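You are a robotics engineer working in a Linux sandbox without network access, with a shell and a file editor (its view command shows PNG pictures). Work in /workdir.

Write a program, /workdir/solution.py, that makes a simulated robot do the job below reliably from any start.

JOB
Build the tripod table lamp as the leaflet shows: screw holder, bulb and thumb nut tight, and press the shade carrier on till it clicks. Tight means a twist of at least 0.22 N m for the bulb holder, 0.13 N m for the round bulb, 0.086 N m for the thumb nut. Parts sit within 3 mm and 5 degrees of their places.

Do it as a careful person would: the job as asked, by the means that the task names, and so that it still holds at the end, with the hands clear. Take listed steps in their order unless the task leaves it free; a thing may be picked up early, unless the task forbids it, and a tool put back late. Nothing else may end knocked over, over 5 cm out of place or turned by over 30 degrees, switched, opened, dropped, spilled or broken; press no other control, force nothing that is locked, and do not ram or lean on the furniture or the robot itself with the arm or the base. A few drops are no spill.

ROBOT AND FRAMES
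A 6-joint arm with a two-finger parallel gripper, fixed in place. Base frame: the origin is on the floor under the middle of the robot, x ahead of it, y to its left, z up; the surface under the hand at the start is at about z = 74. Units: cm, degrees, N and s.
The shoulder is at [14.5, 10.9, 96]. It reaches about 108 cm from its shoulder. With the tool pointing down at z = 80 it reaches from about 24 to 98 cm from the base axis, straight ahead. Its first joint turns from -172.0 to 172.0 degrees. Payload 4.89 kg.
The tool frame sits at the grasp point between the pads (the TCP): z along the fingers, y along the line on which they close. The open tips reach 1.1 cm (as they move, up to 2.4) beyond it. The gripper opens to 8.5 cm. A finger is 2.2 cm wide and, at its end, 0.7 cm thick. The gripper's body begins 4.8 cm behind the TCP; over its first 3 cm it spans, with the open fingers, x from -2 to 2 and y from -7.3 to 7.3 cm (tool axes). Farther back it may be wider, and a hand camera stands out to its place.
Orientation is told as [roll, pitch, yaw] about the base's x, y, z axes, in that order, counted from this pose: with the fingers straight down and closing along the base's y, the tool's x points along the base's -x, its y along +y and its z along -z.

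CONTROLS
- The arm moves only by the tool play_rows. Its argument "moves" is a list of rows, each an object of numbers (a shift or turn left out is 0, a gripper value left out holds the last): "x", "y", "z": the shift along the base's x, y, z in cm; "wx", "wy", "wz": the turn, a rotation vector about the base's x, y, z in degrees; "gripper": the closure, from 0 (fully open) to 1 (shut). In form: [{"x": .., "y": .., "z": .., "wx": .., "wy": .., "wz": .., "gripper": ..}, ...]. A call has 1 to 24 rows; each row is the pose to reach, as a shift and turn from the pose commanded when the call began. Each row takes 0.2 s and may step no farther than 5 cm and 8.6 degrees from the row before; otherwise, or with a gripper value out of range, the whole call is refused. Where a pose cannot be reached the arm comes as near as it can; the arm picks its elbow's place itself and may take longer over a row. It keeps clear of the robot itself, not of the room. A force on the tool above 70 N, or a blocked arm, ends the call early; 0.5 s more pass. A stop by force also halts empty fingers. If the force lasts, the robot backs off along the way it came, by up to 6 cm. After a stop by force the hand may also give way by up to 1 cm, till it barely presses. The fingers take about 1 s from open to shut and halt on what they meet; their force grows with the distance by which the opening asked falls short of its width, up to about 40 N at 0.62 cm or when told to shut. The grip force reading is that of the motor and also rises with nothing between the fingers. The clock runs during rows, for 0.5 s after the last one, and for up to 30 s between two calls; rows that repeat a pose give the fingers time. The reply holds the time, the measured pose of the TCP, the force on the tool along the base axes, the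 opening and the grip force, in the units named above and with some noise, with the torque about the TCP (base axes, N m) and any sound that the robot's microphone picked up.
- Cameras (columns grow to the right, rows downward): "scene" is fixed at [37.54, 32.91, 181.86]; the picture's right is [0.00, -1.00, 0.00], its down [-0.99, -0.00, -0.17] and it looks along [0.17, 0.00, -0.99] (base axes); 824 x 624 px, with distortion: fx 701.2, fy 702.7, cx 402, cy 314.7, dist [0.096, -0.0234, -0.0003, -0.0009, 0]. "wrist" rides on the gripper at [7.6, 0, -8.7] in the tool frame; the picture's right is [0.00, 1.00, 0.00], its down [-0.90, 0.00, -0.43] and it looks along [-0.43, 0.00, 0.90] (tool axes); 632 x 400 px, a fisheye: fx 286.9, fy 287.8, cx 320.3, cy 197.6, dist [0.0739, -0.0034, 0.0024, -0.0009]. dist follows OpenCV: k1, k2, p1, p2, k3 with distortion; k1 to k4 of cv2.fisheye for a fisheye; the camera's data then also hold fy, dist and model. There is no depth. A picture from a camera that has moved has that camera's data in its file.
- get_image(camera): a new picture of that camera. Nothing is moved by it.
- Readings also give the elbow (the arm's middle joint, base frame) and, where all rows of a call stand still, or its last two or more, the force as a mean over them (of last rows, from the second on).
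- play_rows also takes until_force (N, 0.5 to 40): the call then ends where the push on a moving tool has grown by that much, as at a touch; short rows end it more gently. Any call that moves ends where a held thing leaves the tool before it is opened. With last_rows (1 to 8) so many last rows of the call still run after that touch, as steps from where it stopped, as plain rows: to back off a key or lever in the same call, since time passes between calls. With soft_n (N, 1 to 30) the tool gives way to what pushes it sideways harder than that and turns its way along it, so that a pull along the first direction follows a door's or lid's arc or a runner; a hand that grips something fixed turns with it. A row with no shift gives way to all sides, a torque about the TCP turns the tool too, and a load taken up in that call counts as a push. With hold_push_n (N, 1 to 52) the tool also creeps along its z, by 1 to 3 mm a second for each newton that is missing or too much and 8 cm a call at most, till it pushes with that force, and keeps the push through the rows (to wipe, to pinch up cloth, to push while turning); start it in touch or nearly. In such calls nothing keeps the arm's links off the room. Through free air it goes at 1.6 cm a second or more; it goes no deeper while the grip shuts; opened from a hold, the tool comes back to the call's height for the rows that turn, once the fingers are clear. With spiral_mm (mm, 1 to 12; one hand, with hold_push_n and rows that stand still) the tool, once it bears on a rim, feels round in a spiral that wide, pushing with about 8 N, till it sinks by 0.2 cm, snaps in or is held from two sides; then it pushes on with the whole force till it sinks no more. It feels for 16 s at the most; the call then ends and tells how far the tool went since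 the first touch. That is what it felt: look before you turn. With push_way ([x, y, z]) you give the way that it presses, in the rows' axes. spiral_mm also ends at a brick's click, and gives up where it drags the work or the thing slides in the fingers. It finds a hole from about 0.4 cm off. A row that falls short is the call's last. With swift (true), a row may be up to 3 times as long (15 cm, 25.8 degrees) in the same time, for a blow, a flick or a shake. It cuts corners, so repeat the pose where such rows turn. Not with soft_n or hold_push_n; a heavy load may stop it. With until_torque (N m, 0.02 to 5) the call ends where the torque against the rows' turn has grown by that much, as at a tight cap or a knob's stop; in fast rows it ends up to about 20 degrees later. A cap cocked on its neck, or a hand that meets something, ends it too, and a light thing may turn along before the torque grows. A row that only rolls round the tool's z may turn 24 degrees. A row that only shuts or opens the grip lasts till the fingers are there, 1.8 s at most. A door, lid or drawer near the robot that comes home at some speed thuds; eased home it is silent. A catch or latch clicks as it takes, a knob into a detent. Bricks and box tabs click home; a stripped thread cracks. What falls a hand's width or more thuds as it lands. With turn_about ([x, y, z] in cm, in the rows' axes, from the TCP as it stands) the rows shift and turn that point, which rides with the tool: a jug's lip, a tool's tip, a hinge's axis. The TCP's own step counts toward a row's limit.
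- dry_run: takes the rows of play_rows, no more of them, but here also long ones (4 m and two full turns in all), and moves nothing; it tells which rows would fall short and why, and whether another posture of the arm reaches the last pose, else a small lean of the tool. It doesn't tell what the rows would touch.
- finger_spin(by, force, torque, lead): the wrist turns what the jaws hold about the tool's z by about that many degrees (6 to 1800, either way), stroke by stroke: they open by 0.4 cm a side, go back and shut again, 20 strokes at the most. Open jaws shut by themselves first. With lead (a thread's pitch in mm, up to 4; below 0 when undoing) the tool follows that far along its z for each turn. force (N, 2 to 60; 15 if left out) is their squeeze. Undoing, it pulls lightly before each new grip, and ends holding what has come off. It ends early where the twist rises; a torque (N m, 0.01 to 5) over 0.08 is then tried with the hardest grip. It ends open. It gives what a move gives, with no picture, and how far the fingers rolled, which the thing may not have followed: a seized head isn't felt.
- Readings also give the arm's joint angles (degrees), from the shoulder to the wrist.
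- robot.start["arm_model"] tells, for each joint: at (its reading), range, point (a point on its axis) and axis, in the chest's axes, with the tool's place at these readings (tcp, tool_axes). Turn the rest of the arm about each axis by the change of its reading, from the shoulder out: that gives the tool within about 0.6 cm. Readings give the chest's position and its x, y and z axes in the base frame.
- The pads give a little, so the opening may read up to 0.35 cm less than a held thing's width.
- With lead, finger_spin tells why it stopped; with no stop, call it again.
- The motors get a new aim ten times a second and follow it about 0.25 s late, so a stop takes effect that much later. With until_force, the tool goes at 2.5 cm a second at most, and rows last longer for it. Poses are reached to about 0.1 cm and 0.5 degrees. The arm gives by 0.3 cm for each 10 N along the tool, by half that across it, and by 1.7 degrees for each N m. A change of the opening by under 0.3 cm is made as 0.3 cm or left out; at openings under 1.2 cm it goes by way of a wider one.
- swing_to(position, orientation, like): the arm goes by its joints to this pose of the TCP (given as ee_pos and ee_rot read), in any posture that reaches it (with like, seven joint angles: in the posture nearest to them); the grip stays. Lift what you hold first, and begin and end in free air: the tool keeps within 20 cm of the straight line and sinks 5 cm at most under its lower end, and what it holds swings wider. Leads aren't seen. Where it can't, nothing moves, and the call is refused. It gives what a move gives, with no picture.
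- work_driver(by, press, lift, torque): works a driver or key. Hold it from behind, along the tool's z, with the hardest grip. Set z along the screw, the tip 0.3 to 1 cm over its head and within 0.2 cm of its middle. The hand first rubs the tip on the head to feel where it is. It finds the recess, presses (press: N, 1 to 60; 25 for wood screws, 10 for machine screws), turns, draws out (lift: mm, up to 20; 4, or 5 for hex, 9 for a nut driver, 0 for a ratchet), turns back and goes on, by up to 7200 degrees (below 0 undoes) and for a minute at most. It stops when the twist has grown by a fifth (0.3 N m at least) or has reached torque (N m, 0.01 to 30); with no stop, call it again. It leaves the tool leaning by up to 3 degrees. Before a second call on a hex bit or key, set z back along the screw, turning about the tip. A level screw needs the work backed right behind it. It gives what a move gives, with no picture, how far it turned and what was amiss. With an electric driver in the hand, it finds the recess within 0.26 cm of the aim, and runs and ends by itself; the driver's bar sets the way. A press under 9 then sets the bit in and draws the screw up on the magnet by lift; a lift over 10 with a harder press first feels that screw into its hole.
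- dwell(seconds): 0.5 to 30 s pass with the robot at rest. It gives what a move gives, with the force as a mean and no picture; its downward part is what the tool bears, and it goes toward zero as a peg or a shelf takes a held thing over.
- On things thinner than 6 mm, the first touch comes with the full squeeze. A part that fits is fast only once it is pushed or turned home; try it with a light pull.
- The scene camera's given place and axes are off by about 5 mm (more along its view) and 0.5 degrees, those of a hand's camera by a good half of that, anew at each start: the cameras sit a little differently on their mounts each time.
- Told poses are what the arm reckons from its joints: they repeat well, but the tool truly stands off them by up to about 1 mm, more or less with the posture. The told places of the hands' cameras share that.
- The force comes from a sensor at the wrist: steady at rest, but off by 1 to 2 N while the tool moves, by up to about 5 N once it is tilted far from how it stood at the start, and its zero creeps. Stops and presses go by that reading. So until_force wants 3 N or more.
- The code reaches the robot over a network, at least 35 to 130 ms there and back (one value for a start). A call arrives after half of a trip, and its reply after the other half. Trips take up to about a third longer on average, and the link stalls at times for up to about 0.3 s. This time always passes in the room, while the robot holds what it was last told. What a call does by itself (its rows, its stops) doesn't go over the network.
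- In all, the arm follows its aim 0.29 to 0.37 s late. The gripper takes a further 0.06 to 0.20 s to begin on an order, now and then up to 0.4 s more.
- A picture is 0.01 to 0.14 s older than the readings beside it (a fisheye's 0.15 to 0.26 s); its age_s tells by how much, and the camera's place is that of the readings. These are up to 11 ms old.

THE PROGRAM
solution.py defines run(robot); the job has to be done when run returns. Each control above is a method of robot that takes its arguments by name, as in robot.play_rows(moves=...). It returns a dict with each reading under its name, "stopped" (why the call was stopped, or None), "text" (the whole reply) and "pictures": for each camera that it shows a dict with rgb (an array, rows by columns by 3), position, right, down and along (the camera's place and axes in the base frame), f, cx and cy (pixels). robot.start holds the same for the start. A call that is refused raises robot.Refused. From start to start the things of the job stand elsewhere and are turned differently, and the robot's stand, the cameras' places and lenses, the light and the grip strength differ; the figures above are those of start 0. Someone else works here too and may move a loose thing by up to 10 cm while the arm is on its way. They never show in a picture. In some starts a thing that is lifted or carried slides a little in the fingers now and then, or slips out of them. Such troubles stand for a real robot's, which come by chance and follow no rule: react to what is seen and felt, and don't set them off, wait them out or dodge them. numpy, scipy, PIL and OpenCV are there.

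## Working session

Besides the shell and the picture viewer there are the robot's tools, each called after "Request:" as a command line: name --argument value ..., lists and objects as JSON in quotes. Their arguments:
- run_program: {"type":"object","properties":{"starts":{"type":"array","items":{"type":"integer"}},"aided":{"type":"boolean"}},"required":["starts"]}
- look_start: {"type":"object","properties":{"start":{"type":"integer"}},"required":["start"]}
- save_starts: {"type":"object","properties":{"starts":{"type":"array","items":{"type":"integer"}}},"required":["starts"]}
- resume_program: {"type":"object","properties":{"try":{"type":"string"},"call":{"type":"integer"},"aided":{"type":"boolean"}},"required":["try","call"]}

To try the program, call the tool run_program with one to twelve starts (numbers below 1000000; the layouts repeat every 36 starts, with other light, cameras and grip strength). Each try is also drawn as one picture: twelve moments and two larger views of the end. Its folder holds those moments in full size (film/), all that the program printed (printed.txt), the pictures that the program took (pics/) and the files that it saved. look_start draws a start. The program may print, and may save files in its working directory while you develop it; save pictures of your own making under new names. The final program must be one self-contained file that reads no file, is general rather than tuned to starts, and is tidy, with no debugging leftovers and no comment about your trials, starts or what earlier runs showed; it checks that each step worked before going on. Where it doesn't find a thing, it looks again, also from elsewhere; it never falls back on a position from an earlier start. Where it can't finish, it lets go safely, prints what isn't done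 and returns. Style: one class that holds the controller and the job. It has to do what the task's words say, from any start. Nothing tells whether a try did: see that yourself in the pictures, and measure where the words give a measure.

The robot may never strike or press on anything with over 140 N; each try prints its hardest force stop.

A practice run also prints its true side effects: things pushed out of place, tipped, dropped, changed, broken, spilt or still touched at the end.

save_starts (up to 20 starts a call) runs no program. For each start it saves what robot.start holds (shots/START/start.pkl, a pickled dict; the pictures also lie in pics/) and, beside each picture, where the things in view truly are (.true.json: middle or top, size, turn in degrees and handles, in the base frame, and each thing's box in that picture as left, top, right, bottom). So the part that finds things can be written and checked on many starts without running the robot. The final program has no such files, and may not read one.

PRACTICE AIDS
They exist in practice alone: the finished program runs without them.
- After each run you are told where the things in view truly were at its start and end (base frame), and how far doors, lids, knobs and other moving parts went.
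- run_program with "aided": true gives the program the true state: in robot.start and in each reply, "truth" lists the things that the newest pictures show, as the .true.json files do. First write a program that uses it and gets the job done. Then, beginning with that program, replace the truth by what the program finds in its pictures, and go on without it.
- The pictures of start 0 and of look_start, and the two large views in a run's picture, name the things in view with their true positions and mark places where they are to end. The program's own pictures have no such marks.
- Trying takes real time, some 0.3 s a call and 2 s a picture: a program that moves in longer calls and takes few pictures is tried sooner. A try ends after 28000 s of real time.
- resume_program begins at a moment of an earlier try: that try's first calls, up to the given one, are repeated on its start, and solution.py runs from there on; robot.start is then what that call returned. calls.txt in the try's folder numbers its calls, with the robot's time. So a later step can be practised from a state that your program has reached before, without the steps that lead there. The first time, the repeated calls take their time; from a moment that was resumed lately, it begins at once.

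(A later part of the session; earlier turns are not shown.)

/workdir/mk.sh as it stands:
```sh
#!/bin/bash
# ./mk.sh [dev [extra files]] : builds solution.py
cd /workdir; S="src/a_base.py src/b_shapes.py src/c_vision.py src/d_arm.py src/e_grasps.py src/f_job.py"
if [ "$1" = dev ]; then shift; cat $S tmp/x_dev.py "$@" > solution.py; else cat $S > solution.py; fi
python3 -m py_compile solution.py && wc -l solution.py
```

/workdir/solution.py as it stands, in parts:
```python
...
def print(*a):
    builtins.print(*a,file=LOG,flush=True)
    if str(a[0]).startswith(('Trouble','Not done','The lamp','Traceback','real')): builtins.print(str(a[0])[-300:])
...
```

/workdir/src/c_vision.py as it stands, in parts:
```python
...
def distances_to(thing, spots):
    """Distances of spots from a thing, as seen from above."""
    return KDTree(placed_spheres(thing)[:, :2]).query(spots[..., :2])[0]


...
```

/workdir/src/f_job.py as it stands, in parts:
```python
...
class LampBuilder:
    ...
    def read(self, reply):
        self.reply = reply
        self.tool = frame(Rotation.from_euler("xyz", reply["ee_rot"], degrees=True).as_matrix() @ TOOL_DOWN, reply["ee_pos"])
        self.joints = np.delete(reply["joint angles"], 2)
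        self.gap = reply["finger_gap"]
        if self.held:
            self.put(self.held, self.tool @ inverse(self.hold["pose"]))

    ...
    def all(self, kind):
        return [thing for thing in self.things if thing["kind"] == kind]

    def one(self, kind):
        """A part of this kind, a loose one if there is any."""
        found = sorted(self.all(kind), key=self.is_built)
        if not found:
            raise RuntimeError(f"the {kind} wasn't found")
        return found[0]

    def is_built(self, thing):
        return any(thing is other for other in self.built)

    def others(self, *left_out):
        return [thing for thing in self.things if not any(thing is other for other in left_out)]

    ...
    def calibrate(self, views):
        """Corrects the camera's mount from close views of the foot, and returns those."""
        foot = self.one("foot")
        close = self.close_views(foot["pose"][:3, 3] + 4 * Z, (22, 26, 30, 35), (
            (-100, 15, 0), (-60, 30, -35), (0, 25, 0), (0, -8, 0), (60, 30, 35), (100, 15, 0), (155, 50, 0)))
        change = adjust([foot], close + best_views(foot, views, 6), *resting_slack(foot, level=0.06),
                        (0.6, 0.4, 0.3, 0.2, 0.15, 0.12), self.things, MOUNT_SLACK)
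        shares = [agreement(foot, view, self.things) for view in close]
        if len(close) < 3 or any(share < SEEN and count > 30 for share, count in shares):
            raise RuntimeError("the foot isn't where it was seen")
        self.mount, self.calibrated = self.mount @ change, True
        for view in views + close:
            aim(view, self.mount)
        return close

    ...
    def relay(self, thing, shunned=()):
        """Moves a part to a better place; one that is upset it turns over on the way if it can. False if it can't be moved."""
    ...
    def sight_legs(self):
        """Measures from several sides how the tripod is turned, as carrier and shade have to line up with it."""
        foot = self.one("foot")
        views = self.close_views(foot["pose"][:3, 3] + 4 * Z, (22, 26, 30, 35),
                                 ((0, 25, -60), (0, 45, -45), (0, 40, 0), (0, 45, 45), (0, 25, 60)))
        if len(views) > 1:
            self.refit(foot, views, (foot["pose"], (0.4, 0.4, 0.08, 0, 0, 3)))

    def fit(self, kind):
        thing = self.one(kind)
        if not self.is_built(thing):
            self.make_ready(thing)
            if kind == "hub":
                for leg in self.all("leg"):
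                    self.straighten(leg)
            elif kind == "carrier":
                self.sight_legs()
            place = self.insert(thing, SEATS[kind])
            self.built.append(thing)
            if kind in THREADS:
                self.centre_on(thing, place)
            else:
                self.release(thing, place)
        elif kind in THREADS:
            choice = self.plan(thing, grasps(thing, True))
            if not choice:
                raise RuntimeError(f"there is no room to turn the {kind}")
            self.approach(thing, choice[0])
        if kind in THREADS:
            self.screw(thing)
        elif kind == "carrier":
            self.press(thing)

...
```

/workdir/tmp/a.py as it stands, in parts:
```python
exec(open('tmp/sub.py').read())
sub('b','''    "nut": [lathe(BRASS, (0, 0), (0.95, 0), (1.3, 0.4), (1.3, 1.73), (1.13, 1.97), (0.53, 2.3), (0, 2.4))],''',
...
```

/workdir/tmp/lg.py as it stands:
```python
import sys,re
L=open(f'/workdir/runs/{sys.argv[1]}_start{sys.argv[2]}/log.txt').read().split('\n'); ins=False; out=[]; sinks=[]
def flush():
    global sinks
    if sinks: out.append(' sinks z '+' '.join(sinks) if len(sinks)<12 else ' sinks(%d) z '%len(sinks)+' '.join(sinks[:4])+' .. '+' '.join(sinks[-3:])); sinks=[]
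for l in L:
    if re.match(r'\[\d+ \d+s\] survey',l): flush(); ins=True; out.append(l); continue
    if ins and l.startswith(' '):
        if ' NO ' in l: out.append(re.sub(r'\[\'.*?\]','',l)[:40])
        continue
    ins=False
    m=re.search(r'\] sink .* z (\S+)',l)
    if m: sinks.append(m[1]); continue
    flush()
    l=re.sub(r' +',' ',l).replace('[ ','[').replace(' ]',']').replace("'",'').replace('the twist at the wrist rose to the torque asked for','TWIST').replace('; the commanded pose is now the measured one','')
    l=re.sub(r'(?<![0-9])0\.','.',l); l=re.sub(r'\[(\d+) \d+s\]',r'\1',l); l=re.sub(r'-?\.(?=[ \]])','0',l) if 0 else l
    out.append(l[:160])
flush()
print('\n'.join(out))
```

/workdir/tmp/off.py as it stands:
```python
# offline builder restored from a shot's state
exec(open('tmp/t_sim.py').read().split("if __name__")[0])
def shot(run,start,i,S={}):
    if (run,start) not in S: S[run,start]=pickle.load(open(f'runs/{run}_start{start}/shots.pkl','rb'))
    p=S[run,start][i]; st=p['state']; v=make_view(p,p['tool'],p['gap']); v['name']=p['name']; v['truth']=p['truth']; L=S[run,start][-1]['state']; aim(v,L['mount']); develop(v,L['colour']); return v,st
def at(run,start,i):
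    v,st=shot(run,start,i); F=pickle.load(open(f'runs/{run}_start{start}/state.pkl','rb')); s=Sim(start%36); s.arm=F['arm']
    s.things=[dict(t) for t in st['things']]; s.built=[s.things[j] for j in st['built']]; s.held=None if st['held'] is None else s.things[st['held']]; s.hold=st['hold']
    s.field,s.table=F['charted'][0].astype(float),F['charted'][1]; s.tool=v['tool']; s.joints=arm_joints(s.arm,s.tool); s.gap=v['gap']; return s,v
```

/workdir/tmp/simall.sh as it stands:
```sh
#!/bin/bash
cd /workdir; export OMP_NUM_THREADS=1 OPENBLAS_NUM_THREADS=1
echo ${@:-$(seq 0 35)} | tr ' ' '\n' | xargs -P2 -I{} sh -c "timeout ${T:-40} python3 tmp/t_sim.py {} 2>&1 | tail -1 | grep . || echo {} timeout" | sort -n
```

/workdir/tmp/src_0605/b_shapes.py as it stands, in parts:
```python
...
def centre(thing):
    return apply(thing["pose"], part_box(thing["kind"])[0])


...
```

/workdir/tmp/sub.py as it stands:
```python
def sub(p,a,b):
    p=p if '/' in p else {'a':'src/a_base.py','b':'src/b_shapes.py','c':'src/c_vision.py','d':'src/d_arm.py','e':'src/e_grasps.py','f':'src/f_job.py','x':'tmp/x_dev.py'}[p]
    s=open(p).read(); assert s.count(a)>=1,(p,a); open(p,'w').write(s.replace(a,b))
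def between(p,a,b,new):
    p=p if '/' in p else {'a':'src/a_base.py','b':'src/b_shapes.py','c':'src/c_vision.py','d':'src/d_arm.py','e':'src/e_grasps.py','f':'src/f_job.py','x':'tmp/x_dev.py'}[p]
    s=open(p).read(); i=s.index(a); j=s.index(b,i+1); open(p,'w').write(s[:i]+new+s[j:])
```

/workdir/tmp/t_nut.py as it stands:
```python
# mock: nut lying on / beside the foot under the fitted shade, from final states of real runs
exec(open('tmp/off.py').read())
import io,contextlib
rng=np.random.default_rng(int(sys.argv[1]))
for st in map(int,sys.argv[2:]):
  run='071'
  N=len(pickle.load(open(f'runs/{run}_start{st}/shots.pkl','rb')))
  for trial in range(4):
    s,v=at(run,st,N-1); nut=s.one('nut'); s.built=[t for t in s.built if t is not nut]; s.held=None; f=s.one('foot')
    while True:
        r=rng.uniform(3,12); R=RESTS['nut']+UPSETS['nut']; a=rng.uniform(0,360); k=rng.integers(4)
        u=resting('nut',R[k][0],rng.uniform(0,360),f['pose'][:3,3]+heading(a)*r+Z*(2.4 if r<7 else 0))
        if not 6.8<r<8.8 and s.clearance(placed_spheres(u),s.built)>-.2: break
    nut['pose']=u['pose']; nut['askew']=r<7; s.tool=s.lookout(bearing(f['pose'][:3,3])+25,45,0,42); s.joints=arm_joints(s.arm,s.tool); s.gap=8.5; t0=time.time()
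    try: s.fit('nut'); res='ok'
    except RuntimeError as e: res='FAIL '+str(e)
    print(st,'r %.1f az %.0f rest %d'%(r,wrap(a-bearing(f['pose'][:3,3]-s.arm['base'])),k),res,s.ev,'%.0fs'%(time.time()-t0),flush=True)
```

```bash
cd /workdir && python3 tmp/lg.py 072 135 | grep -v "sink" | cut -c1-170 | awk '/fit hub/{p=1} p' | grep -n "hub\|nut\|Trouble" | head -90
```

```text
1:424 fit hub
8: 467 insert hub
9: 467 pick hub [39. 57. 74.] cost .00 q [48. 40. 96. 136. 90. 8.]
10: 471 refit hub [81] OK .86 moved [.05 .01 . . . .] err [-.02 .15 .] tilt .0/0
12: 479 DROP hub 3 9 [36.6 52.39 89.25]
13:Trouble: the hub was dropped.
15:566 fit hub
16:Trouble: the hub wasnt found.
18:666 fit hub
19:Trouble: the hub wasnt found.
21:722 fit hub
22: 722 relay hub
23: 722 pick hub [36. 52. 77.] cost .43 q [45. 61. 54. 61. 86. 3.]
24: 726 refit hub [153] OK .64 moved [-.01 .08 .06 .05 -.26 1.23] err [-.07 .18 -.06] tilt 140.2/40
27: 736 hold hub 154 .65 -> .88 (106) in tool [-.06 .1 .09 .02 . .18] err [.02 .18 -.08] tilt 179.9/1
28: 744 refit hub [155] OK .96 moved [-. . . . . .] err [-. .1 .] tilt 180.0/0
29: 744 relay hub
30: 744 pick hub [40. 56. 76.] cost .86 q [61. 47. 88. 127. 127. 104.]
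31: 747 refit hub [156] OK .70 moved [-.04 .08 . . . .] err [-.04 .18 .] tilt 180.0/0
34: 758 hold hub 157 .44 -> .93 (100) in tool [-.18 .14 .08 .01 .09 -.35] err [.12 .1 .04] tilt 90.3/90
35: 766 refit hub [158] OK .95 moved [-.26 -.21 -.11 -.45 -.96 -.05] err [-.06 .19 -.18] tilt 91.1/90
36: 766 relay hub
37: 766 pick hub [41. 55. 77.] cost .80 q [59. 42. 98. 143. 122. 83.]
38: 770 refit hub [159] OK .83 moved [.11 -.05 .01 .89 1.88 -.09] err [.04 .15 -.13] tilt 89.0/90
41: 780 hold hub 160 .42 -> .64 (120) in tool [-.05 .12 -. . -.05 .19] err [.02 .11 -.02] tilt .3/179
42: 788 refit hub [161] OK .79 moved [-.08 -.04 . . . .] 
49: 830 insert hub
50: 830 pick hub [40. 56. 74.] cost .00 q [47. 39. 98. 137. 90. -28.]
51: 834 refit hub [165] OK .73 moved [-.01 .08 . . . .] 
54: 843 hold hub 166 .47 -> .60 (119) in tool [.05 .09 -.04 -. -.02 .] err [.03 .18 .05] tilt .2/180
56: 1064 hold hub 167 .05 -> .85 (115) in tool [-.33 .02 -.06 -.02 .01 .] err [-.1 .15 .] tilt .3/179
57: 1072 refit hub [168] OK .75 moved [.1 .06 . . . .] 
58:Trouble: the hub doesnt go on.
60:1129 fit hub
61: 1129 relay hub
62: 1129 pick hub [40. 56. 76.] cost .86 q [46. 58. 57. 77. 87. 4.]
63: 1133 refit hub [186] OK .90 moved [-. .05 . . . .] 
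66: 1143 hold hub 187 .51 -> .85 (88) in tool [.05 .12 .05 . .01 .08] err [.13 .07 .] tilt 90.2/90
67: 1151 refit hub [188] OK .89 moved [.23 .5 -.06 -.27 -.59 -1.23] err [.08 .09 -.1] tilt 89.4/90
68: 1151 relay hub
69: 1151 pick hub [39. 57. 77.] cost .64 q [33. 45. 87. 105. 53. 50.]
70: 1155 refit hub [189] OK .95 moved [-.08 .02 -.02 .25 .51 .26] err [-. .11 -.12] tilt 89.9/90
73: 1165 hold hub 190 .52 -> .87 (110) in tool [-.07 .12 -.04 . -.04 -.11] err [.09 .09 -.01] tilt .1/0
74: 1173 refit hub [191] OK .84 moved [-.11 .01 . . . .] err [.07 .09 .] tilt .0/0
81: 1217 insert hub
82: 1217 pick hub [40. 56. 74.] cost .00 q [47. 40. 96. 136. 90. -7.]
83: 1221 refit hub [195] OK .85 moved [-.07 .05 . . . .] err [. .15 .] tilt .0/0
86: 1232 hold hub 196 .61 -> .72 (119) in tool [-. .07 -.03 . -.05 -.] err [.04 .13 .02] tilt .1/0
87: 1246 refit hub [197] OK .48 moved [-.08 .08 .02 -.14 .05 .] err [-.08 .15 -.06] tilt .1/0
94:Trouble: the holder was dropped.
102:Trouble: the holder slipped out of the fingers.
161:Trouble: the shade was dropped.
170:Trouble: the shade slipped out of the fingers.
186:1756 fit nut
187: 1756 insert nut
188: 1756 pick nut [8. 76. 74.] cost .00 q [78. 50. 75. 125. 90. -2.]
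189: 1759 refit nut [287] OK .87 moved [.06 .04 . . . .] err [-.03 .14 .] tilt .0/0
193:Trouble: the nut slipped out of the fingers.
195:1827 fit nut
196: 1827 insert nut
197: 1827 pick nut [8. 74. 74.] cost .00 q [78. 48. 79. 127. 90. -2.]
198: 1832 refit nut [306] OK .89 moved [-.03 .02 . . . .] err [-.04 .05 .] tilt .0/0
202: 1843 hold nut 307 .54 -> .70 (38) in tool [-.01 .1 -. -. -.01 .01] err [.02 .13 .02] tilt 1.2/1
207: 2004 hold nut 309 .49 -> .90 (39) in tool [.01 -. .16 -. -.01 -.] err [-.1 .04 .23] tilt .1/0
208: 2012 refit nut [310] OK .87 moved [.05 .11 . . . .] err [.01 .06 .] tilt .0/0
209:Trouble: the nut doesnt go on.
211:2072 fit nut
212: 2072 insert nut
213: 2072 pick nut [8. 74. 74.] cost .00 q [78. 48. 78. 126. 90. -2.]
214: 2077 refit nut [329] OK .88 moved [-.02 .03 . . . .] err [.01 .08 .] tilt .0/0
218: 2088 hold nut 330 .43 -> .68 (40) in tool [.01 .15 .01 -.01 -.01 .01] err [. .13 .03] tilt .9/1
223: 2104 screw nut
227: 2107 tighten nut
244: 2196 line_up nut
```

```bash
cd /workdir && awk '/\[1827 .*insert nut/{p=1} p' runs/072_start135/log.txt | head -48 | cut -c1-170
```

```text
  [1827 3943s] insert nut
    [1827 3943s] pick nut [ 8. 74. 74.] cost 0.00 q [ 78.  48.  79. 127.  90.  -2.]
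    [1832 3956s] refit nut ['306'] OK 0.89 moved [-0.03  0.02  0.    0.    0.    0.  ] err [-0.04  0.05  0.  ] tilt 0.0/0
    [1839 3967s] held gap 2.64 F [-1.0, 1.8, -1.5]
    [1843 3973s] refit foot ['307'] OK 0.73 moved [-0.02  0.04  0.01  0.    0.    0.  ] err [-0.09  0.09  0.05] tilt 0.0/0 yaw -0.8
    [1843 3973s] refit shade ['307'] OK 0.93 moved [-0.04 -0.02 -0.   -0.08  0.08  0.13] err [0.04 0.16 0.01] tilt 0.9/1 yaw 0.4
    [1843 3973s] hold nut 307 0.54 -> 0.70 (38) in tool [-0.01  0.1  -0.   -0.   -0.01  0.01] err [0.02 0.13 0.02] tilt 1.2/1
    [1847 3984s] sink 2.19 of 3.36 True z 101.37 calls 3 F [-1.3, 2.3, 0.4]
    [1850 3986s] refit foot ['308'] OK 0.75 moved [ 0.02 -0.02  0.01  0.    0.    0.  ] err [-0.07  0.07  0.06] tilt 0.0/0 yaw -0.8
    [1850 3986s] refit shade ['308'] OK 0.93 moved [-0.03 -0.01 -0.   -0.06  0.04 -0.01] err [-0.07  0.15  0.02] tilt 1.0/1 yaw 0.4
    [1850 3986s] tip rise 0.04 308 0.56 -> 0.60 (38) moved [-0.04 -0.07  0.05] err [0.02 0.09 0.02] tilt 1.0/1
    [1855 3995s] sink 0.63 of 1.48 True z 101.29 calls 2 F [-1.4, 2.2, 0.5]
    [1861 4003s] sink 0.41 of 1.27 True z 101.30 calls 2 F [-1.0, 2.6, 0.3]
    [1867 4012s] sink 0.48 of 1.33 True z 101.29 calls 2 F [-0.8, 3.0, 0.7]
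    [1871 4018s] sink 0.39 of 1.25 True z 101.30 calls 2 F [-1.4, 2.2, 0.3]
    [1877 4027s] sink 0.47 of 1.32 True z 101.29 calls 2 F [-1.0, 2.4, -0.1]
    [1882 4034s] sink 0.44 of 1.28 True z 101.28 calls 2 F [-1.4, 1.7, 0.5]
    [1889 4044s] sink 0.41 of 1.27 True z 101.30 calls 3 F [-0.9, 2.2, 0.8]
    [1895 4052s] sink 0.19 of 1.27 True z 101.52 calls 2 F [-1.2, 2.0, 0.4]
    [1901 4060s] sink 0.30 of 1.38 True z 101.52 calls 2 F [-1.3, 2.6, 0.7]
    [1906 4067s] sink 0.44 of 1.34 True z 101.34 calls 2 F [-0.7, 2.1, 0.9]
    [1912 4075s] sink 0.17 of 1.27 True z 101.54 calls 2 F [-0.7, 1.9, 1.2]
    [1918 4083s] sink 0.51 of 1.42 True z 101.35 calls 2 F [-0.8, 2.7, 0.7]
    [1923 4090s] sink 0.42 of 1.33 True z 101.35 calls 2 F [-0.9, 2.0, 0.4]
    [1927 4096s] sink 0.13 of 1.24 True z 101.55 calls 2 F [-1.7, 2.2, 0.4]
    [1933 4104s] sink 0.35 of 1.43 True z 101.52 calls 2 F [-0.9, 2.3, 0.6]
    [1939 4112s] sink 0.56 of 1.46 True z 101.34 calls 2 F [-0.5, 1.7, -0.1]
    [1945 4120s] sink 0.21 of 1.35 True z 101.58 calls 2 F [-1.6, 2.2, 0.1]
    [1951 4128s] sink 0.25 of 1.36 True z 101.55 calls 2 F [-1.0, 2.4, 0.4]
    [1955 4134s] sink 0.25 of 1.37 True z 101.56 calls 2 F [-0.8, 1.8, 0.1]
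    [1961 4142s] sink 0.37 of 1.47 True z 101.54 calls 2 F [-1.4, 2.7, 0.2]
    [1967 4150s] sink 0.31 of 1.43 True z 101.56 calls 2 F [-1.4, 2.2, 0.1]
    [1973 4158s] sink 0.20 of 1.32 True z 101.56 calls 2 F [-1.5, 2.6, 0.4]
    [1979 4166s] sink 0.25 of 1.36 True z 101.55 calls 2 F [-0.8, 2.2, -0.2]
    [1983 4172s] sink 0.45 of 1.38 True z 101.37 calls 2 F [-1.2, 2.5, 0.1]
    [1987 4179s] sink 0.30 of 1.24 True z 101.38 calls 2 F [-1.4, 2.6, 0.4]
    [1993 4186s] sink 0.09 of 1.23 True z 101.58 calls 2 F [-0.9, 1.6, 1.0]
    [1999 4195s] sink 0.37 of 1.50 True z 101.57 calls 2 F [-1.5, 3.1, 0.0]
    [2001 4198s] set_down
      [2004 4203s] hold nut 309 0.49 -> 0.90 (39) in tool [ 0.01 -0.    0.16 -0.   -0.01 -0.  ] err [-0.1   0.04  0.23] tilt 0.1/0
      [2008 4213s] sink 1.83 of 2.43 True z 74.20 calls 3 F [-1.4, 2.9, 0.1]
      [2012 4218s] refit nut ['310'] OK 0.87 moved [0.05 0.11 0.   0.   0.   0.  ] err [0.01 0.06 0.  ] tilt 0.0/0
Trouble: the nut doesn't go on.
[2013 4222s] survey
  [2060 4321s] refit foot ['311', '320', '321', '312', '322'] OK 0.51 moved [ 0.01 -0.01 -0.01  0.    0.    0.  ] err [-0.07  0.06  0.05] tilt 0.0/0 yaw -0.8
  [2060 4321s] refit stand ['320', '319', '312', '313', '311'] OK 0.87 moved [-0.02 -0.    0.    0.    0.    0.  ] 
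  [2060 4321s] search
     foot [29.73 46.16 82.15] err [-0.07  0.06  0.05] tilt 0.0/0 yaw -0.8
```

```bash
cd /workdir && python3 - <<'E'
exec(open('tmp/sub.py').read())
sub('f','''        foot = self.one("foot")
        near = sorted(self.others(thing, *self.built), key=lambda other: distances_to(other, centre(thing)))
''','''        foot = self.one("foot")
        for shade in self.all("shade"):
            if self.is_built(shade) and distances_to(shade, centre(thing)) < 8:
                self.built.pop()
                return self.relay(shade, [thing])
        near = sorted(self.others(thing, *self.built), key=lambda other: distances_to(other, centre(thing)))
''')
sub('f','''            elif kind == "carrier":
                self.sight_legs()
''','''            elif kind == "carrier":
                self.sight_legs()
            elif kind == "nut":
                self.fit("shade")
''')
E
sed -i 's/nut\[.askew.\]=r<7;/nut["askew"]=r<7; s.built.sort(key=lambda t:t["kind"]=="shade");/' tmp/t_nut.py
export OMP_NUM_THREADS=1; (timeout 550 python3 tmp/t_nut.py 1 121 122 123 124 > tmp/o1 2>&1 & timeout 550 python3 tmp/t_nut.py 3 125 126 127 128 > tmp/o2 2>&1; wait); cat tmp/o1 tmp/o2 | sed "s/'!self', //g"
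```

```text
121 r 5.8 az 76 rest 0 FAIL there is no room to fit the nut ['relay nut 0 t0X', 'relay shade 26 t0', 'relay nut 9 t0'] 5s
121 r 5.7 az 87 rest 3 FAIL there is no room to fit the nut ['relay nut 0 t180X', 'relay shade 26 t0', 'relay nut 9 t90', 'relay nut 0 t0'] 10s
121 r 9.5 az 118 rest 3 ok ['relay nut 11 t90', 'relay nut 8 t0'] 8s
121 r 4.4 az -87 rest 1 FAIL there is no room to fit the nut ['relay nut 0 t90X', 'relay shade 25 t0', 'relay nut 9 t0'] 5s
122 r 11.3 az -44 rest 2 ok ['relay nut 36 t141', 'relay nut 0 t90', 'relay nut 0 t0'] 35s
122 r 3.6 az 173 rest 2 FAIL the nut can't be brought to lie right ['relay nut 0 t141X', 'relay shade 27 t0', 'relay nut 0 t141X', 'relay shade 0 t0', 'relay nut 0 t141X', 'relay shade 0 t0', 'relay nut 0 t141X', 'relay shade 0 t0', 'relay nut 0 t141X', 'relay shade 0 t0', 'relay nut 0 t141X', 'relay shade 0 t0'] 7s
122 r 10.4 az -172 rest 3 ok ['relay nut 5 t90', 'relay nut 2 t0'] 7s
122 r 10.2 az 11 rest 3 FAIL the nut can't be brought to lie right ['relay nut 0 t180X', 'relay shade 25 t0', 'relay nut 0 t180X', 'relay shade 0 t0', 'relay nut 0 t180X', 'relay shade 0 t0', 'relay nut 0 t180X', 'relay shade 0 t0', 'relay nut 0 t180X', 'relay shade 0 t0', 'relay nut 0 t180X', 'relay shade 0 t0'] 10s
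123 r 10.7 az -68 rest 3 ok ['relay nut 8 t90', 'relay nut 4 t0'] 4s
123 r 9.5 az -78 rest 3 ok ['relay nut 5 t90', 'relay nut 6 t0'] 6s
123 r 4.4 az 155 rest 1 FAIL there is no room to fit the nut ['relay nut 0 t90X', 'relay shade 25 t0', 'relay nut 8 t0'] 7s
123 r 11.3 az -81 rest 1 ok ['relay nut 9 t0'] 2s
124 r 5.2 az -156 rest 3 ok ['relay nut 0 t180X', 'relay shade 26 t0', 'relay nut 10 t90', 'relay nut 0 t0'] 7s
124 r 10.5 az -50 rest 3 ok ['relay nut 12 t90', 'relay nut 2 t0'] 3s
124 r 6.4 az 42 rest 3 ok ['relay nut 0 t180X', 'relay shade 26 t0', 'relay nut 24 t90', 'relay nut 0 t0'] 23s
124 r 4.6 az 70 rest 2 FAIL the nut can't be brought to lie right ['relay nut 0 t141X', 'relay shade 26 t0', 'relay nut 0 t141X', 'relay shade 0 t0', 'relay nut 0 t141X', 'relay shade 0 t0', 'relay nut 0 t141X', 'relay shade 0 t0', 'relay nut 0 t141X', 'relay shade 0 t0', 'relay nut 0 t141X', 'relay shade 0 t0'] 6s
125 r 3.8 az 84 rest 3 FAIL the nut can't be brought to lie right ['relay nut 0 t180X', 'relay shade 26 t0', 'relay nut 0 t180X', 'relay shade 0 t0', 'relay nut 0 t180X', 'relay shade 0 t0', 'relay nut 0 t180X', 'relay shade 0 t0', 'relay nut 0 t180X', 'relay shade 0 t0', 'relay nut 0 t180X', 'relay shade 0 t0'] 11s
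125 r 4.4 az -167 rest 0 FAIL there is no room to fit the nut ['relay nut 0 t0X', 'relay shade 26 t0', 'relay nut 8 t0'] 4s
125 r 9.6 az -87 rest 3 ok ['relay nut 12 t90', 'relay nut 0 t0'] 4s
125 r 9.3 az 34 rest 1 FAIL the nut can't be brought to lie right ['relay nut 0 t90X', 'relay shade 26 t0', 'relay nut 0 t90X', 'relay shade 0 t0', 'relay nut 0 t90X', 'relay shade 0 t0', 'relay nut 0 t90X', 'relay shade 0 t0', 'relay nut 0 t90X', 'relay shade 0 t0', 'relay nut 0 t90X', 'relay shade 0 t0'] 6s
126 r 11.8 az 40 rest 0 FAIL there is no room to fit the nut ['relay nut 0 t0X', 'relay shade 25 t0', 'relay nut 11 t0'] 3s
126 r 3.3 az -173 rest 2 FAIL the nut can't be brought to lie right ['relay nut 0 t141X', 'relay shade 26 t0', 'relay nut 0 t141X', 'relay shade 0 t0', 'relay nut 0 t141X', 'relay shade 0 t0', 'relay nut 0 t141X', 'relay shade 0 t0', 'relay nut 0 t141X', 'relay shade 0 t0', 'relay nut 0 t141X', 'relay shade 0 t0'] 7s
126 r 8.9 az -92 rest 1 FAIL the nut can't be brought to lie right ['relay nut 0 t90X', 'relay shade 26 t0', 'relay nut 0 t90X', 'relay shade 0 t0', 'relay nut 0 t90X', 'relay shade 0 t0', 'relay nut 0 t90X', 'relay shade 0 t0', 'relay nut 0 t90X', 'relay shade 0 t0', 'relay nut 0 t90X', 'relay shade 0 t0'] 7s
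126 r 9.1 az -132 rest 3 ok ['relay nut 6 t90', 'relay nut 2 t0'] 18s
127 r 10.9 az 23 rest 1 FAIL the nut can't be brought to lie right ['relay nut 0 t90X', 'relay shade 25 t0', 'relay nut 0 t90X', 'relay shade 0 t0', 'relay nut 0 t90X', 'relay shade 0 t0', 'relay nut 0 t90X', 'relay shade 0 t0', 'relay nut 0 t90X', 'relay shade 0 t0', 'relay nut 0 t90X', 'relay shade 0 t0'] 7s
127 r 6.5 az 159 rest 1 FAIL there is no room to fit the nut ['relay nut 0 t90X', 'relay shade 27 t0', 'relay nut 6 t0'] 4s
127 r 5.6 az -60 rest 0 FAIL there is no room to fit the nut ['relay nut 0 t0X', 'relay shade 25 t0', 'relay nut 9 t0'] 4s
127 r 4.7 az 64 rest 2 ok ['relay nut 0 t141X', 'relay shade 26 t0', 'relay nut 16 t141', 'relay nut 7 t90', 'relay nut 0 t0'] 17s
128 r 11.7 az 167 rest 0 ok ['relay nut 15 t0'] 4s
128 r 9.4 az -69 rest 0 ok ['relay nut 9 t0'] 1s
128 r 6.3 az 125 rest 0 FAIL there is no room to fit the nut ['relay nut 0 t0X', 'relay shade 25 t0', 'relay nut 6 t0'] 4s
128 r 10.0 az 54 rest 1 FAIL the nut can't be brought to lie right ['relay nut 0 t90X', 'relay shade 25 t0', 'relay nut 0 t90X', 'relay shade 0 t0', 'relay nut 0 t90X', 'relay shade 0 t0', 'relay nut 0 t90X', 'relay shade 0 t0', 'relay nut 0 t90X', 'relay shade 0 t0', 'relay nut 0 t90X', 'relay shade 0 t0'] 7s
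```

```bash
cd /workdir && python3 - <<'E'
exec(open('tmp/sub.py').read())
sub('f','''                self.built.pop()
                return self.relay(shade, [thing])
''','''                self.built.remove(self.built[-1])
                return self.relay(shade, [thing]) and self.relay(thing, [foot])
'''.replace("self.built.remove(self.built[-1])","self.built.pop()"))
E
grep -n "def clear_round" -A24 src/f_job.py
export OMP_NUM_THREADS=1; (timeout 550 python3 tmp/t_nut.py 1 121 123 > tmp/o1 2>&1 & timeout 550 python3 tmp/t_nut.py 3 125 126 127 > tmp/o2 2>&1; wait); cat tmp/o1 tmp/o2 | sed "s/'!self', //g" | cut -c1-150
```

```text
563:    def clear_round(self, thing):
564-        """Moves away another part that keeps the hand from this one."""
565-        foot = self.one("foot")
566-        for shade in self.all("shade"):
567-            if self.is_built(shade) and distances_to(shade, centre(thing)) < 8:
568-                self.built.pop()
569-                return self.relay(shade, [thing]) and self.relay(thing, [foot])
570-        near = sorted(self.others(thing, *self.built), key=lambda other: distances_to(other, centre(thing)))
571-        for count, other in enumerate(near[:3], 1):
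572-            rest = self.others(thing, *(member for gone in near[:count] for member in self.group(gone)))
573-            if not any(self.pick_room(thing, hold, rest) > BARE for hold in grasps(thing, False)):
574-                continue
575-            if other is foot and len(self.built) <= KIT["leg"]:
576-                return self.move_foot(lambda pose: distances_to(thing, pose[:3, 3]) > 15, [0])
577-            if other["kind"] not in ("foot", "stand") and self.relay(other, [thing]):
578-                return
579-        self.lose(thing, "can't be reached")
580-
581-    def take_off(self, shade):
582-        """Lifts a shade that has fallen round the lamp by its wall, and puts it on the table."""
583-        others, way = self.others(shade), way_off(shade["pose"], self.one("foot")["pose"])
584-        holds = [hold for hold in wall_grasps(shade, False)
585-                 if self.room([(pose @ hold["pose"], hold["width"]) for pose in way], others) > BARE]
586-        for place in itertools.islice(self.places(settled(shade, RESTS["shade"], self.level), others, ()), 120):
587-            choice = self.plan(shade, holds, [place], 4, least=BARE)
121 r 5.8 az 76 rest 0 ok ['relay nut 0 t0X', 'relay shade 26 t0', 'relay nut 14 t0'] 6s
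121 r 5.7 az 87 rest 3 ok ['relay nut 0 t180X', 'relay shade 26 t0', 'relay nut 13 t90', 'relay nut 0 t0'] 9s
121 r 9.5 az 118 rest 3 ok ['relay nut 11 t90', 'relay nut 8 t0'] 8s
121 r 4.4 az -87 rest 1 ok ['relay nut 0 t90X', 'relay shade 25 t0', 'relay nut 14 t0'] 5s
123 r 11.3 az -4 rest 2 ok ['relay nut 19 t141', 'relay nut 0 t90', 'relay nut 3 t0'] 16s
123 r 10.4 az -132 rest 3 ok ['relay nut 5 t90', 'relay nut 4 t0'] 7s
123 r 10.2 az 51 rest 3 FAIL no free way for the arm [] 4s
123 r 10.7 az -68 rest 3 ok ['relay nut 8 t90', 'relay nut 4 t0'] 4s
125 r 3.8 az 84 rest 3 FAIL the nut can't be brought to lie right ['relay nut 0 t180X', 'relay shade 26 t0', 'relay nut 0 t180X', 'relay nut 0 t180X',
125 r 4.4 az -167 rest 0 ok ['relay nut 0 t0X', 'relay shade 26 t0', 'relay nut 14 t0'] 5s
125 r 9.6 az -87 rest 3 ok ['relay nut 12 t90', 'relay nut 0 t0'] 4s
125 r 9.3 az 34 rest 1 FAIL the nut can't be brought to lie right ['relay nut 0 t90X', 'relay shade 26 t0', 'relay nut 0 t90X', 'relay nut 0 t90X', 'r
126 r 11.8 az 40 rest 0 FAIL there is no room to fit the nut ['relay nut 0 t0X', 'relay shade 25 t0', 'relay nut 16 t0'] 3s
126 r 3.3 az -173 rest 2 FAIL the nut can't be brought to lie right ['relay nut 0 t141X', 'relay shade 26 t0', 'relay nut 0 t141X', 'relay nut 0 t141X
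126 r 8.9 az -92 rest 1 FAIL the nut can't be brought to lie right ['relay nut 0 t90X', 'relay shade 26 t0', 'relay nut 0 t90X', 'relay nut 0 t90X', '
126 r 9.1 az -132 rest 3 ok ['relay nut 6 t90', 'relay nut 2 t0'] 19s
127 r 10.9 az 23 rest 1 FAIL the nut can't be brought to lie right ['relay nut 0 t90X', 'relay shade 25 t0', 'relay nut 0 t90X', 'relay nut 0 t90X', '
127 r 6.5 az 159 rest 1 ok ['relay nut 0 t90X', 'relay shade 27 t0', 'relay nut 12 t0'] 4s
127 r 5.6 az -60 rest 0 ok ['relay nut 0 t0X', 'relay shade 25 t0', 'relay nut 15 t0'] 4s
127 r 4.7 az 64 rest 2 ok ['relay nut 0 t141X', 'relay shade 26 t0', 'relay nut 16 t141', 'relay nut 7 t90', 'relay nut 0 t0'] 15s
```

```bash
cd /workdir && python3 - <<'E'
exec(open('tmp/sub.py').read())
sub('f','''        """Moves away another part that keeps the hand from this one."""''','''        """Moves away another part that keeps the hand from this one; a fitted shade is taken off again."""''')
E
./mk.sh && python3 - <<'E'
import ast,re
src=open('/workdir/solution.py').read(); t=ast.parse(src)
names=[n.name for n in ast.walk(t) if isinstance(n,ast.FunctionDef)]+[x.id for n in t.body if isinstance(n,ast.Assign) for y in n.targets for x in ast.walk(y) if isinstance(x,ast.Name)]
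print('unused',[n for n in set(names) if len(re.findall(r'\b'+n+r'\b',src))<2])
L=src.split('\n'); print('long',[(i+1,len(l)) for i,l in enumerate(L) if len(l)>130], 'over120',sum(len(l)>120 for l in L))
E
python3 -m pyflakes solution.py 2>&1 | head; T=120 tmp/simall.sh 0 7 13 23 | cut -c1-150; ./mk.sh dev
```

```text
2250 solution.py
unused ['__init__']
long [(622, 131), (709, 134), (740, 134), (1197, 133), (1432, 133), (1923, 131)] over120 44
python3.13: No module named pyflakes
0 OK 13s 1231 rows foot 2/-60; relay nut 5 t0; foot 9/0
7 OK 13s 1359 rows foot 0/-120; relay carrier 8 t101; foot 28/0^
13 OK 17s 1144 rows foot 9/0
23 OK 17s 1344 rows foot 0/-120; relay bulb 18 t74; foot 16/0
2357 solution.py
```

Request:
run_program --starts '[137,138,139,140,141,142,143,144]' --aided true

```text
start 137: the program ran to its end; ended at 1658 s after 749 calls; force stops 0; side effects: none; picture: runs/078_start137/film.png
truly, at the start (base frame, cm): lamp foot middle [30.5, 69.2, 82.1], turned -62.0 degrees; lamp leg middle [45.9, 63.4, 74.7], turned -41.0 degrees; lamp leg middle [50.2, 57.3, 74.7], turned -45.0 degrees; lamp leg middle [54.9, 49.6, 74.7], turned -31.0 degrees; lamp hub middle [18.5, 53.2, 75.0], turned 17.0 degrees; drum shade middle [15.4, 86.7, 79.3], turned 52.0 degrees; bulb holder middle [29.3, 49.5, 75.8], turned -40.0 degrees; round bulb middle [37.5, 31.4, 75.5], turned -114.0 degrees; shade carrier middle [1.3, 59.8, 75.8], turned 27.0 degrees; thumb nut middle [9.7, 72.5, 75.2], turned 41.0 degrees; bulb stand middle [46.3, 40.0, 75.0], turned -45.0 degrees; block letter middle [49.9, 32.2, 77.4], turned -45.0 degrees
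truly, at the end (base frame, cm): lamp foot middle [36.1, 70.1, 82.1], turned 164.0 degrees; lamp leg middle [32.8, 69.3, 81.6], turned 14.0 degrees; lamp leg middle [37.1, 73.3, 81.6], turned 76.0 degrees; lamp leg middle [38.4, 67.7, 81.6], turned -46.0 degrees; lamp hub middle [36.0, 70.1, 88.0], turned 21.0 degrees; drum shade middle [36.0, 70.0, 95.3], turned -75.0 degrees; bulb holder middle [36.1, 70.1, 90.8], turned -90.0 degrees; round bulb middle [36.1, 70.1, 94.4], turned 167.0 degrees; shade carrier middle [36.1, 70.1, 95.4], turned 45.0 degrees; thumb nut middle [36.1, 70.1, 101.8], turned -147.0 degrees; bulb stand middle [46.3, 40.0, 75.0], turned -45.0 degrees; block letter middle [49.9, 32.2, 77.4], turned -45.0 degrees
The lamp is built.
real 1151 s cpu 99 s mem 278 MB

start 138: the program ran to its end; ended at 1901 s after 923 calls; force stops 0; side effects: none; picture: runs/078_start138/film.png
truly, at the start (base frame, cm): lamp foot middle [40.0, 51.5, 82.1], turned 16.0 degrees; lamp leg middle [55.5, 66.1, 74.7], turned -45.0 degrees; lamp leg middle [62.2, 62.5, 74.7], turned -45.0 degrees; lamp leg middle [71.3, 57.3, 74.7], turned -48.0 degrees; lamp hub middle [52.5, 74.5, 75.0], turned -34.0 degrees; drum shade middle [31.8, 87.8, 79.3], turned 37.0 degrees; bulb holder middle [42.6, 72.4, 75.8], turned 114.0 degrees; round bulb middle [61.1, 47.6, 75.5], turned -134.0 degrees; shade carrier middle [18.8, 68.1, 75.8], turned 78.0 degrees; thumb nut middle [2.2, 85.1, 75.2], turned 115.0 degrees
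truly, at the end (base frame, cm): lamp foot middle [40.1, 51.8, 82.1], turned 49.0 degrees; lamp leg middle [36.9, 50.7, 81.6], turned -161.0 degrees; lamp leg middle [40.7, 55.1, 81.6], turned -101.0 degrees; lamp leg middle [42.6, 49.5, 81.6], turned 141.0 degrees; lamp hub middle [40.1, 51.9, 88.0], turned -64.0 degrees; drum shade middle [40.1, 51.8, 95.3], turned 171.0 degrees; bulb holder middle [40.1, 51.8, 90.7], turned 34.0 degrees; round bulb middle [40.1, 51.8, 94.4], turned 137.0 degrees; shade carrier middle [40.1, 51.8, 95.4], turned -69.0 degrees; thumb nut middle [40.1, 51.8, 101.8], turned 154.0 degrees; bulb stand middle [56.9, 43.4, 75.0], turned -45.0 degrees; block letter middle [60.5, 35.7, 77.4], turned -45.0 degrees
The lamp is built.
real 1320 s cpu 99 s mem 277 MB

start 139: the program ran to its end; ended at 2105 s after 960 calls; force stops 0; side effects: none; picture: runs/078_start139/film.png
truly, at the start (base frame, cm): lamp foot middle [34.4, 65.7, 82.1], turned 131.0 degrees; lamp leg middle [57.1, 60.7, 74.7], turned -44.0 degrees; lamp leg middle [60.8, 53.7, 74.7], turned -45.0 degrees; lamp leg middle [71.5, 48.9, 74.7], turned -37.0 degrees; lamp hub middle [41.9, 53.0, 75.0], turned -112.0 degrees; drum shade middle [29.6, 93.1, 79.3], turned -44.0 degrees; bulb holder middle [32.8, 30.0, 75.8], turned -170.0 degrees; round bulb middle [28.3, 48.6, 75.5], turned 6.0 degrees; shade carrier middle [15.5, 69.5, 75.8], turned -76.0 degrees; thumb nut middle [43.3, 74.5, 75.2], turned -112.0 degrees
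truly, at the end (base frame, cm): lamp foot middle [26.0, 54.2, 82.1], turned 14.0 degrees; lamp leg middle [26.8, 50.9, 81.6], turned 106.0 degrees; lamp hub middle [26.1, 54.3, 88.0], turned -117.0 degrees; drum shade middle [26.0, 54.2, 95.3], turned 135.0 degrees; bulb holder middle [26.0, 54.2, 90.8], turned -172.0 degrees; round bulb middle [26.0, 54.2, 94.4], turned -163.0 degrees; shade carrier middle [26.0, 54.2, 95.4], turned 14.0 degrees; thumb nut middle [26.0, 54.2, 101.7], turned 93.0 degrees
Trouble: the stand isn't where it was.
Trouble: the hub couldn't be reached, as the fingers met something.
The lamp is built.
real 1361 s cpu 125 s mem 339 MB

start 140: the program ran to its end; ended at 1831 s after 866 calls; force stops 0; side effects: none; picture: runs/078_start140/film.png
truly, at the start (base frame, cm): lamp foot middle [67.0, 32.7, 82.1], turned -94.0 degrees; lamp leg middle [66.3, 19.2, 74.7], turned -98.0 degrees; lamp leg middle [70.7, 7.2, 74.7], turned -92.0 degrees; lamp leg middle [70.7, -2.0, 74.7], turned -100.0 degrees; lamp hub middle [53.3, 23.2, 75.0], turned 18.0 degrees; drum shade middle [75.3, 55.6, 79.3], turned -93.0 degrees; bulb holder middle [58.8, 3.4, 75.8], turned -168.0 degrees; round bulb middle [40.2, 13.0, 75.5], turned 11.0 degrees; shade carrier middle [35.8, 51.5, 75.8], turned -62.0 degrees; thumb nut middle [46.9, 39.4, 75.2], turned -53.0 degrees; block letter middle [53.0, -20.5, 77.4], turned -90.0 degrees; block letter middle [53.0, -28.5, 77.4], turned -90.0 degrees; block letter middle [62.0, -20.5, 77.4], turned -90.0 degrees; block letter middle [62.0, -28.5, 77.4], turned -90.0 degrees; block letter middle [53.0, -12.5, 77.4], turned -90.0 degrees; block letter middle [62.0, -12.5, 77.4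], turned -90.0 degrees
truly, at the end (base frame, cm): lamp foot middle [65.5, 34.3, 82.1], turned -125.0 degrees; lamp leg middle [65.2, 31.0, 81.6], turned -95.0 degrees; lamp leg middle [62.7, 36.3, 81.6], turned -35.0 degrees; drum shade middle [65.5, 34.4, 95.3], turned 116.0 degrees; bulb holder middle [65.5, 34.3, 90.8], turned 136.0 degrees; round bulb middle [65.5, 34.3, 94.4], turned -164.0 degrees; shade carrier middle [65.5, 34.3, 95.4], turned -4.0 degrees; thumb nut middle [65.5, 34.3, 101.7], turned 135.0 degrees
Trouble: the holder slipped out of the fingers.
The lamp is built.
real 1251 s cpu 103 s mem 314 MB

start 141: the program ran to its end; ended at 1886 s after 833 calls; force stops 0; side effects: none; picture: runs/078_start141/film.png
truly, at the start (base frame, cm): lamp foot middle [32.1, 78.1, 82.1], turned -46.0 degrees; lamp leg middle [52.6, 71.6, 74.7], turned -48.0 degrees; lamp leg middle [58.0, 65.5, 74.7], turned -48.0 degrees; lamp leg middle [62.2, 56.5, 74.7], turned -53.0 degrees; lamp hub middle [38.9, 53.8, 75.0], turned -167.0 degrees; drum shade middle [12.1, 85.9, 79.3], turned 131.0 degrees; bulb holder middle [25.8, 58.1, 75.8], turned -57.0 degrees; round bulb middle [47.2, 60.4, 75.5], turned 55.0 degrees; shade carrier middle [37.5, 90.7, 75.8], turned -140.0 degrees; thumb nut middle [20.5, 67.2, 75.2], turned -16.0 degrees
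truly, at the end (base frame, cm): lamp foot middle [42.0, 37.9, 82.1], turned 149.0 degrees; lamp leg middle [43.6, 34.9, 81.6], turned 119.0 degrees; lamp leg middle [43.8, 40.8, 81.6], turned -121.0 degrees; lamp leg middle [38.6, 38.0, 81.6], turned 0.0 degrees; lamp hub middle [42.0, 37.8, 88.0], turned -155.0 degrees; drum shade middle [42.1, 37.9, 95.3], turned -90.0 degrees; bulb holder middle [42.0, 37.9, 90.8], turned -133.0 degrees; round bulb middle [42.0, 37.9, 94.4], turned 89.0 degrees; shade carrier middle [42.0, 37.9, 95.4], turned -30.0 degrees; thumb nut middle [42.1, 37.9, 101.8], turned 116.0 degrees; block letter middle [56.9, 39.2, 77.4], turned -45.0 degrees; bulb stand middle [53.2, 47.1, 75.0], turned -45.0 degrees; block letter middle [62.6, 33.6, 77.4], turned -45.0 degrees; block letter middle [63.3, 45.6, 77.4], turned -45.0 degrees
Trouble: the carrier doesn't lie as it seemed.
The lamp is built.
real 1225 s cpu 114 s mem 294 MB

start 142: the program ran to its end; ended at 2263 s after 1031 calls; force stops 0; side effects: none; picture: runs/078_start142/film.png
truly, at the start (base frame, cm): lamp foot middle [31.4, 67.8, 82.1], turned -153.0 degrees; lamp leg middle [44.7, 59.5, 74.7], turned -54.0 degrees; lamp leg middle [51.8, 55.0, 74.7], turned -46.0 degrees; lamp leg middle [60.0, 51.9, 74.7], turned -50.0 degrees; lamp hub middle [35.8, 35.4, 75.0], turned -39.0 degrees; drum shade middle [16.6, 83.8, 79.3], turned 136.0 degrees; bulb holder middle [31.6, 46.4, 75.8], turned 108.0 degrees; round bulb middle [45.0, 33.9, 77.8], turned -57.0 degrees; shade carrier middle [10.5, 62.0, 75.8], turned 37.0 degrees; thumb nut middle [24.1, 55.2, 75.2], turned -179.0 degrees; block letter middle [53.4, 28.6, 77.4], turned -45.0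 degrees; block letter middle [59.0, 23.0, 77.4], turned -45.0 degrees; bulb stand middle [45.0, 33.9, 75.0], turned -57.0 degrees; block letter middle [59.8, 35.0, 77.4], turned -45.0 degrees; block letter middle [64.7, 17.3, 77.4], turned -45.0 degrees; block letter middle [65.4, 29.3, 77.4], turned -45.0 degrees
truly, at the end (base frame, cm): lamp foot middle [34.0, 66.0, 82.1], turned -172.0 degrees; lamp leg middle [37.1, 64.7, 81.6], turned -20.0 degrees; lamp leg middle [31.3, 64.0, 81.6], turned 38.0 degrees; lamp leg middle [33.6, 69.4, 81.6], turned -82.0 degrees; lamp hub middle [34.0, 66.1, 88.0], turned -7.0 degrees; drum shade middle [34.0, 66.0, 95.2], turned -51.0 degrees; bulb holder middle [34.0, 66.0, 90.8], turned 79.0 degrees; round bulb middle [34.0, 66.0, 94.4], turned -30.0 degrees; shade carrier middle [34.0, 66.0, 95.4], turned 9.0 degrees; thumb nut middle [34.0, 66.0, 101.7], turned 86.0 degrees; bulb stand middle [45.0, 33.9, 75.0], turned -57.0 degrees
Trouble: the foot slipped out of the fingers.
Trouble: the leg slipped out of the fingers.
Trouble: the hub isn't between the fingers.
Trouble: the holder slipped out of the fingers.
The lamp is built.
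real 1395 s cpu 164 s mem 381 MB

start 143: the program ran to its end; ended at 1899 s after 912 calls; force stops 0; side effects: none; picture: runs/078_start143/film.png
truly, at the start (base frame, cm): lamp foot middle [35.1, 57.1, 82.1], turned -17.0 degrees; lamp leg middle [53.0, 53.3, 74.7], turned -52.0 degrees; lamp leg middle [55.0, 41.3, 74.7], turned -38.0 degrees; lamp leg middle [69.0, 42.8, 74.7], turned -50.0 degrees; lamp hub middle [46.3, 68.3, 75.0], turned 86.0 degrees; drum shade middle [32.8, 92.3, 79.3], turned 48.0 degrees; bulb holder middle [23.2, 39.9, 75.8], turned 48.0 degrees; round bulb middle [56.3, 21.7, 75.5], turned 115.0 degrees; shade carrier middle [23.4, 74.7, 75.8], turned -82.0 degrees; thumb nut middle [40.9, 74.9, 75.2], turned -150.0 degrees; bulb stand middle [60.5, 32.9, 75.0], turned -45.0 degrees
truly, at the end (base frame, cm): lamp foot middle [24.2, 54.2, 82.1], turned -94.0 degrees; lamp leg middle [20.8, 54.5, 81.6], turned -4.0 degrees; lamp leg middle [26.2, 56.9, 81.6], turned 58.0 degrees; lamp leg middle [25.7, 51.1, 81.6], turned 116.0 degrees; lamp hub middle [24.1, 54.2, 88.0], turned 93.0 degrees; drum shade middle [24.3, 54.3, 95.3], turned 147.0 degrees; bulb holder middle [24.2, 54.2, 90.8], turned 11.0 degrees; round bulb middle [24.2, 54.2, 94.4], turned -122.0 degrees; shade carrier middle [24.3, 54.2, 95.4], turned 28.0 degrees; thumb nut middle [24.3, 54.2, 101.8], turned -79.0 degrees
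The lamp is built.
real 1326 s cpu 103 s mem 289 MB

start 144: the program ran to its end; ended at 1912 s after 865 calls; force stops 0; side effects: none; picture: runs/078_start144/film.png
truly, at the start (base frame, cm): lamp foot middle [66.3, 32.3, 82.1], turned -66.0 degrees; lamp leg middle [68.3, 17.3, 74.7], turned -88.0 degrees; lamp leg middle [66.9, 6.7, 74.7], turned -90.0 degrees; lamp leg middle [69.1, -4.3, 74.7], turned -98.0 degrees; lamp hub middle [48.6, 31.4, 75.0], turned -42.0 degrees; drum shade middle [77.5, 55.9, 79.3], turned 176.0 degrees; bulb holder middle [41.1, 11.5, 75.8], turned 0.0 degrees; round bulb middle [50.6, 6.4, 75.5], turned 42.0 degrees; shade carrier middle [49.5, 47.7, 75.8], turned 8.0 degrees; thumb nut middle [61.6, 61.4, 75.2], turned 57.0 degrees
truly, at the end (base frame, cm): lamp foot middle [68.0, 24.0, 82.1], turned -72.0 degrees; lamp leg middle [64.7, 23.0, 81.6], turned -162.0 degrees; lamp leg middle [68.7, 27.3, 81.6], turned -102.0 degrees; lamp hub middle [68.0, 24.1, 88.0], turned -49.0 degrees; drum shade middle [67.9, 24.1, 95.2], turned 49.0 degrees; bulb holder middle [68.0, 24.0, 90.8], turned -59.0 degrees; round bulb middle [68.0, 24.0, 94.4], turned 109.0 degrees; shade carrier middle [68.0, 24.0, 95.4], turned -11.0 degrees; thumb nut middle [68.0, 24.0, 101.7], turned -133.0 degrees; bulb stand middle [56.0, -4.5, 75.0], turned -90.0 degrees
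Trouble: the leg slipped out of the fingers.
Trouble: the carrier slipped out of the fingers.
The lamp is built.
real 1260 s cpu 127 s mem 340 MB
```

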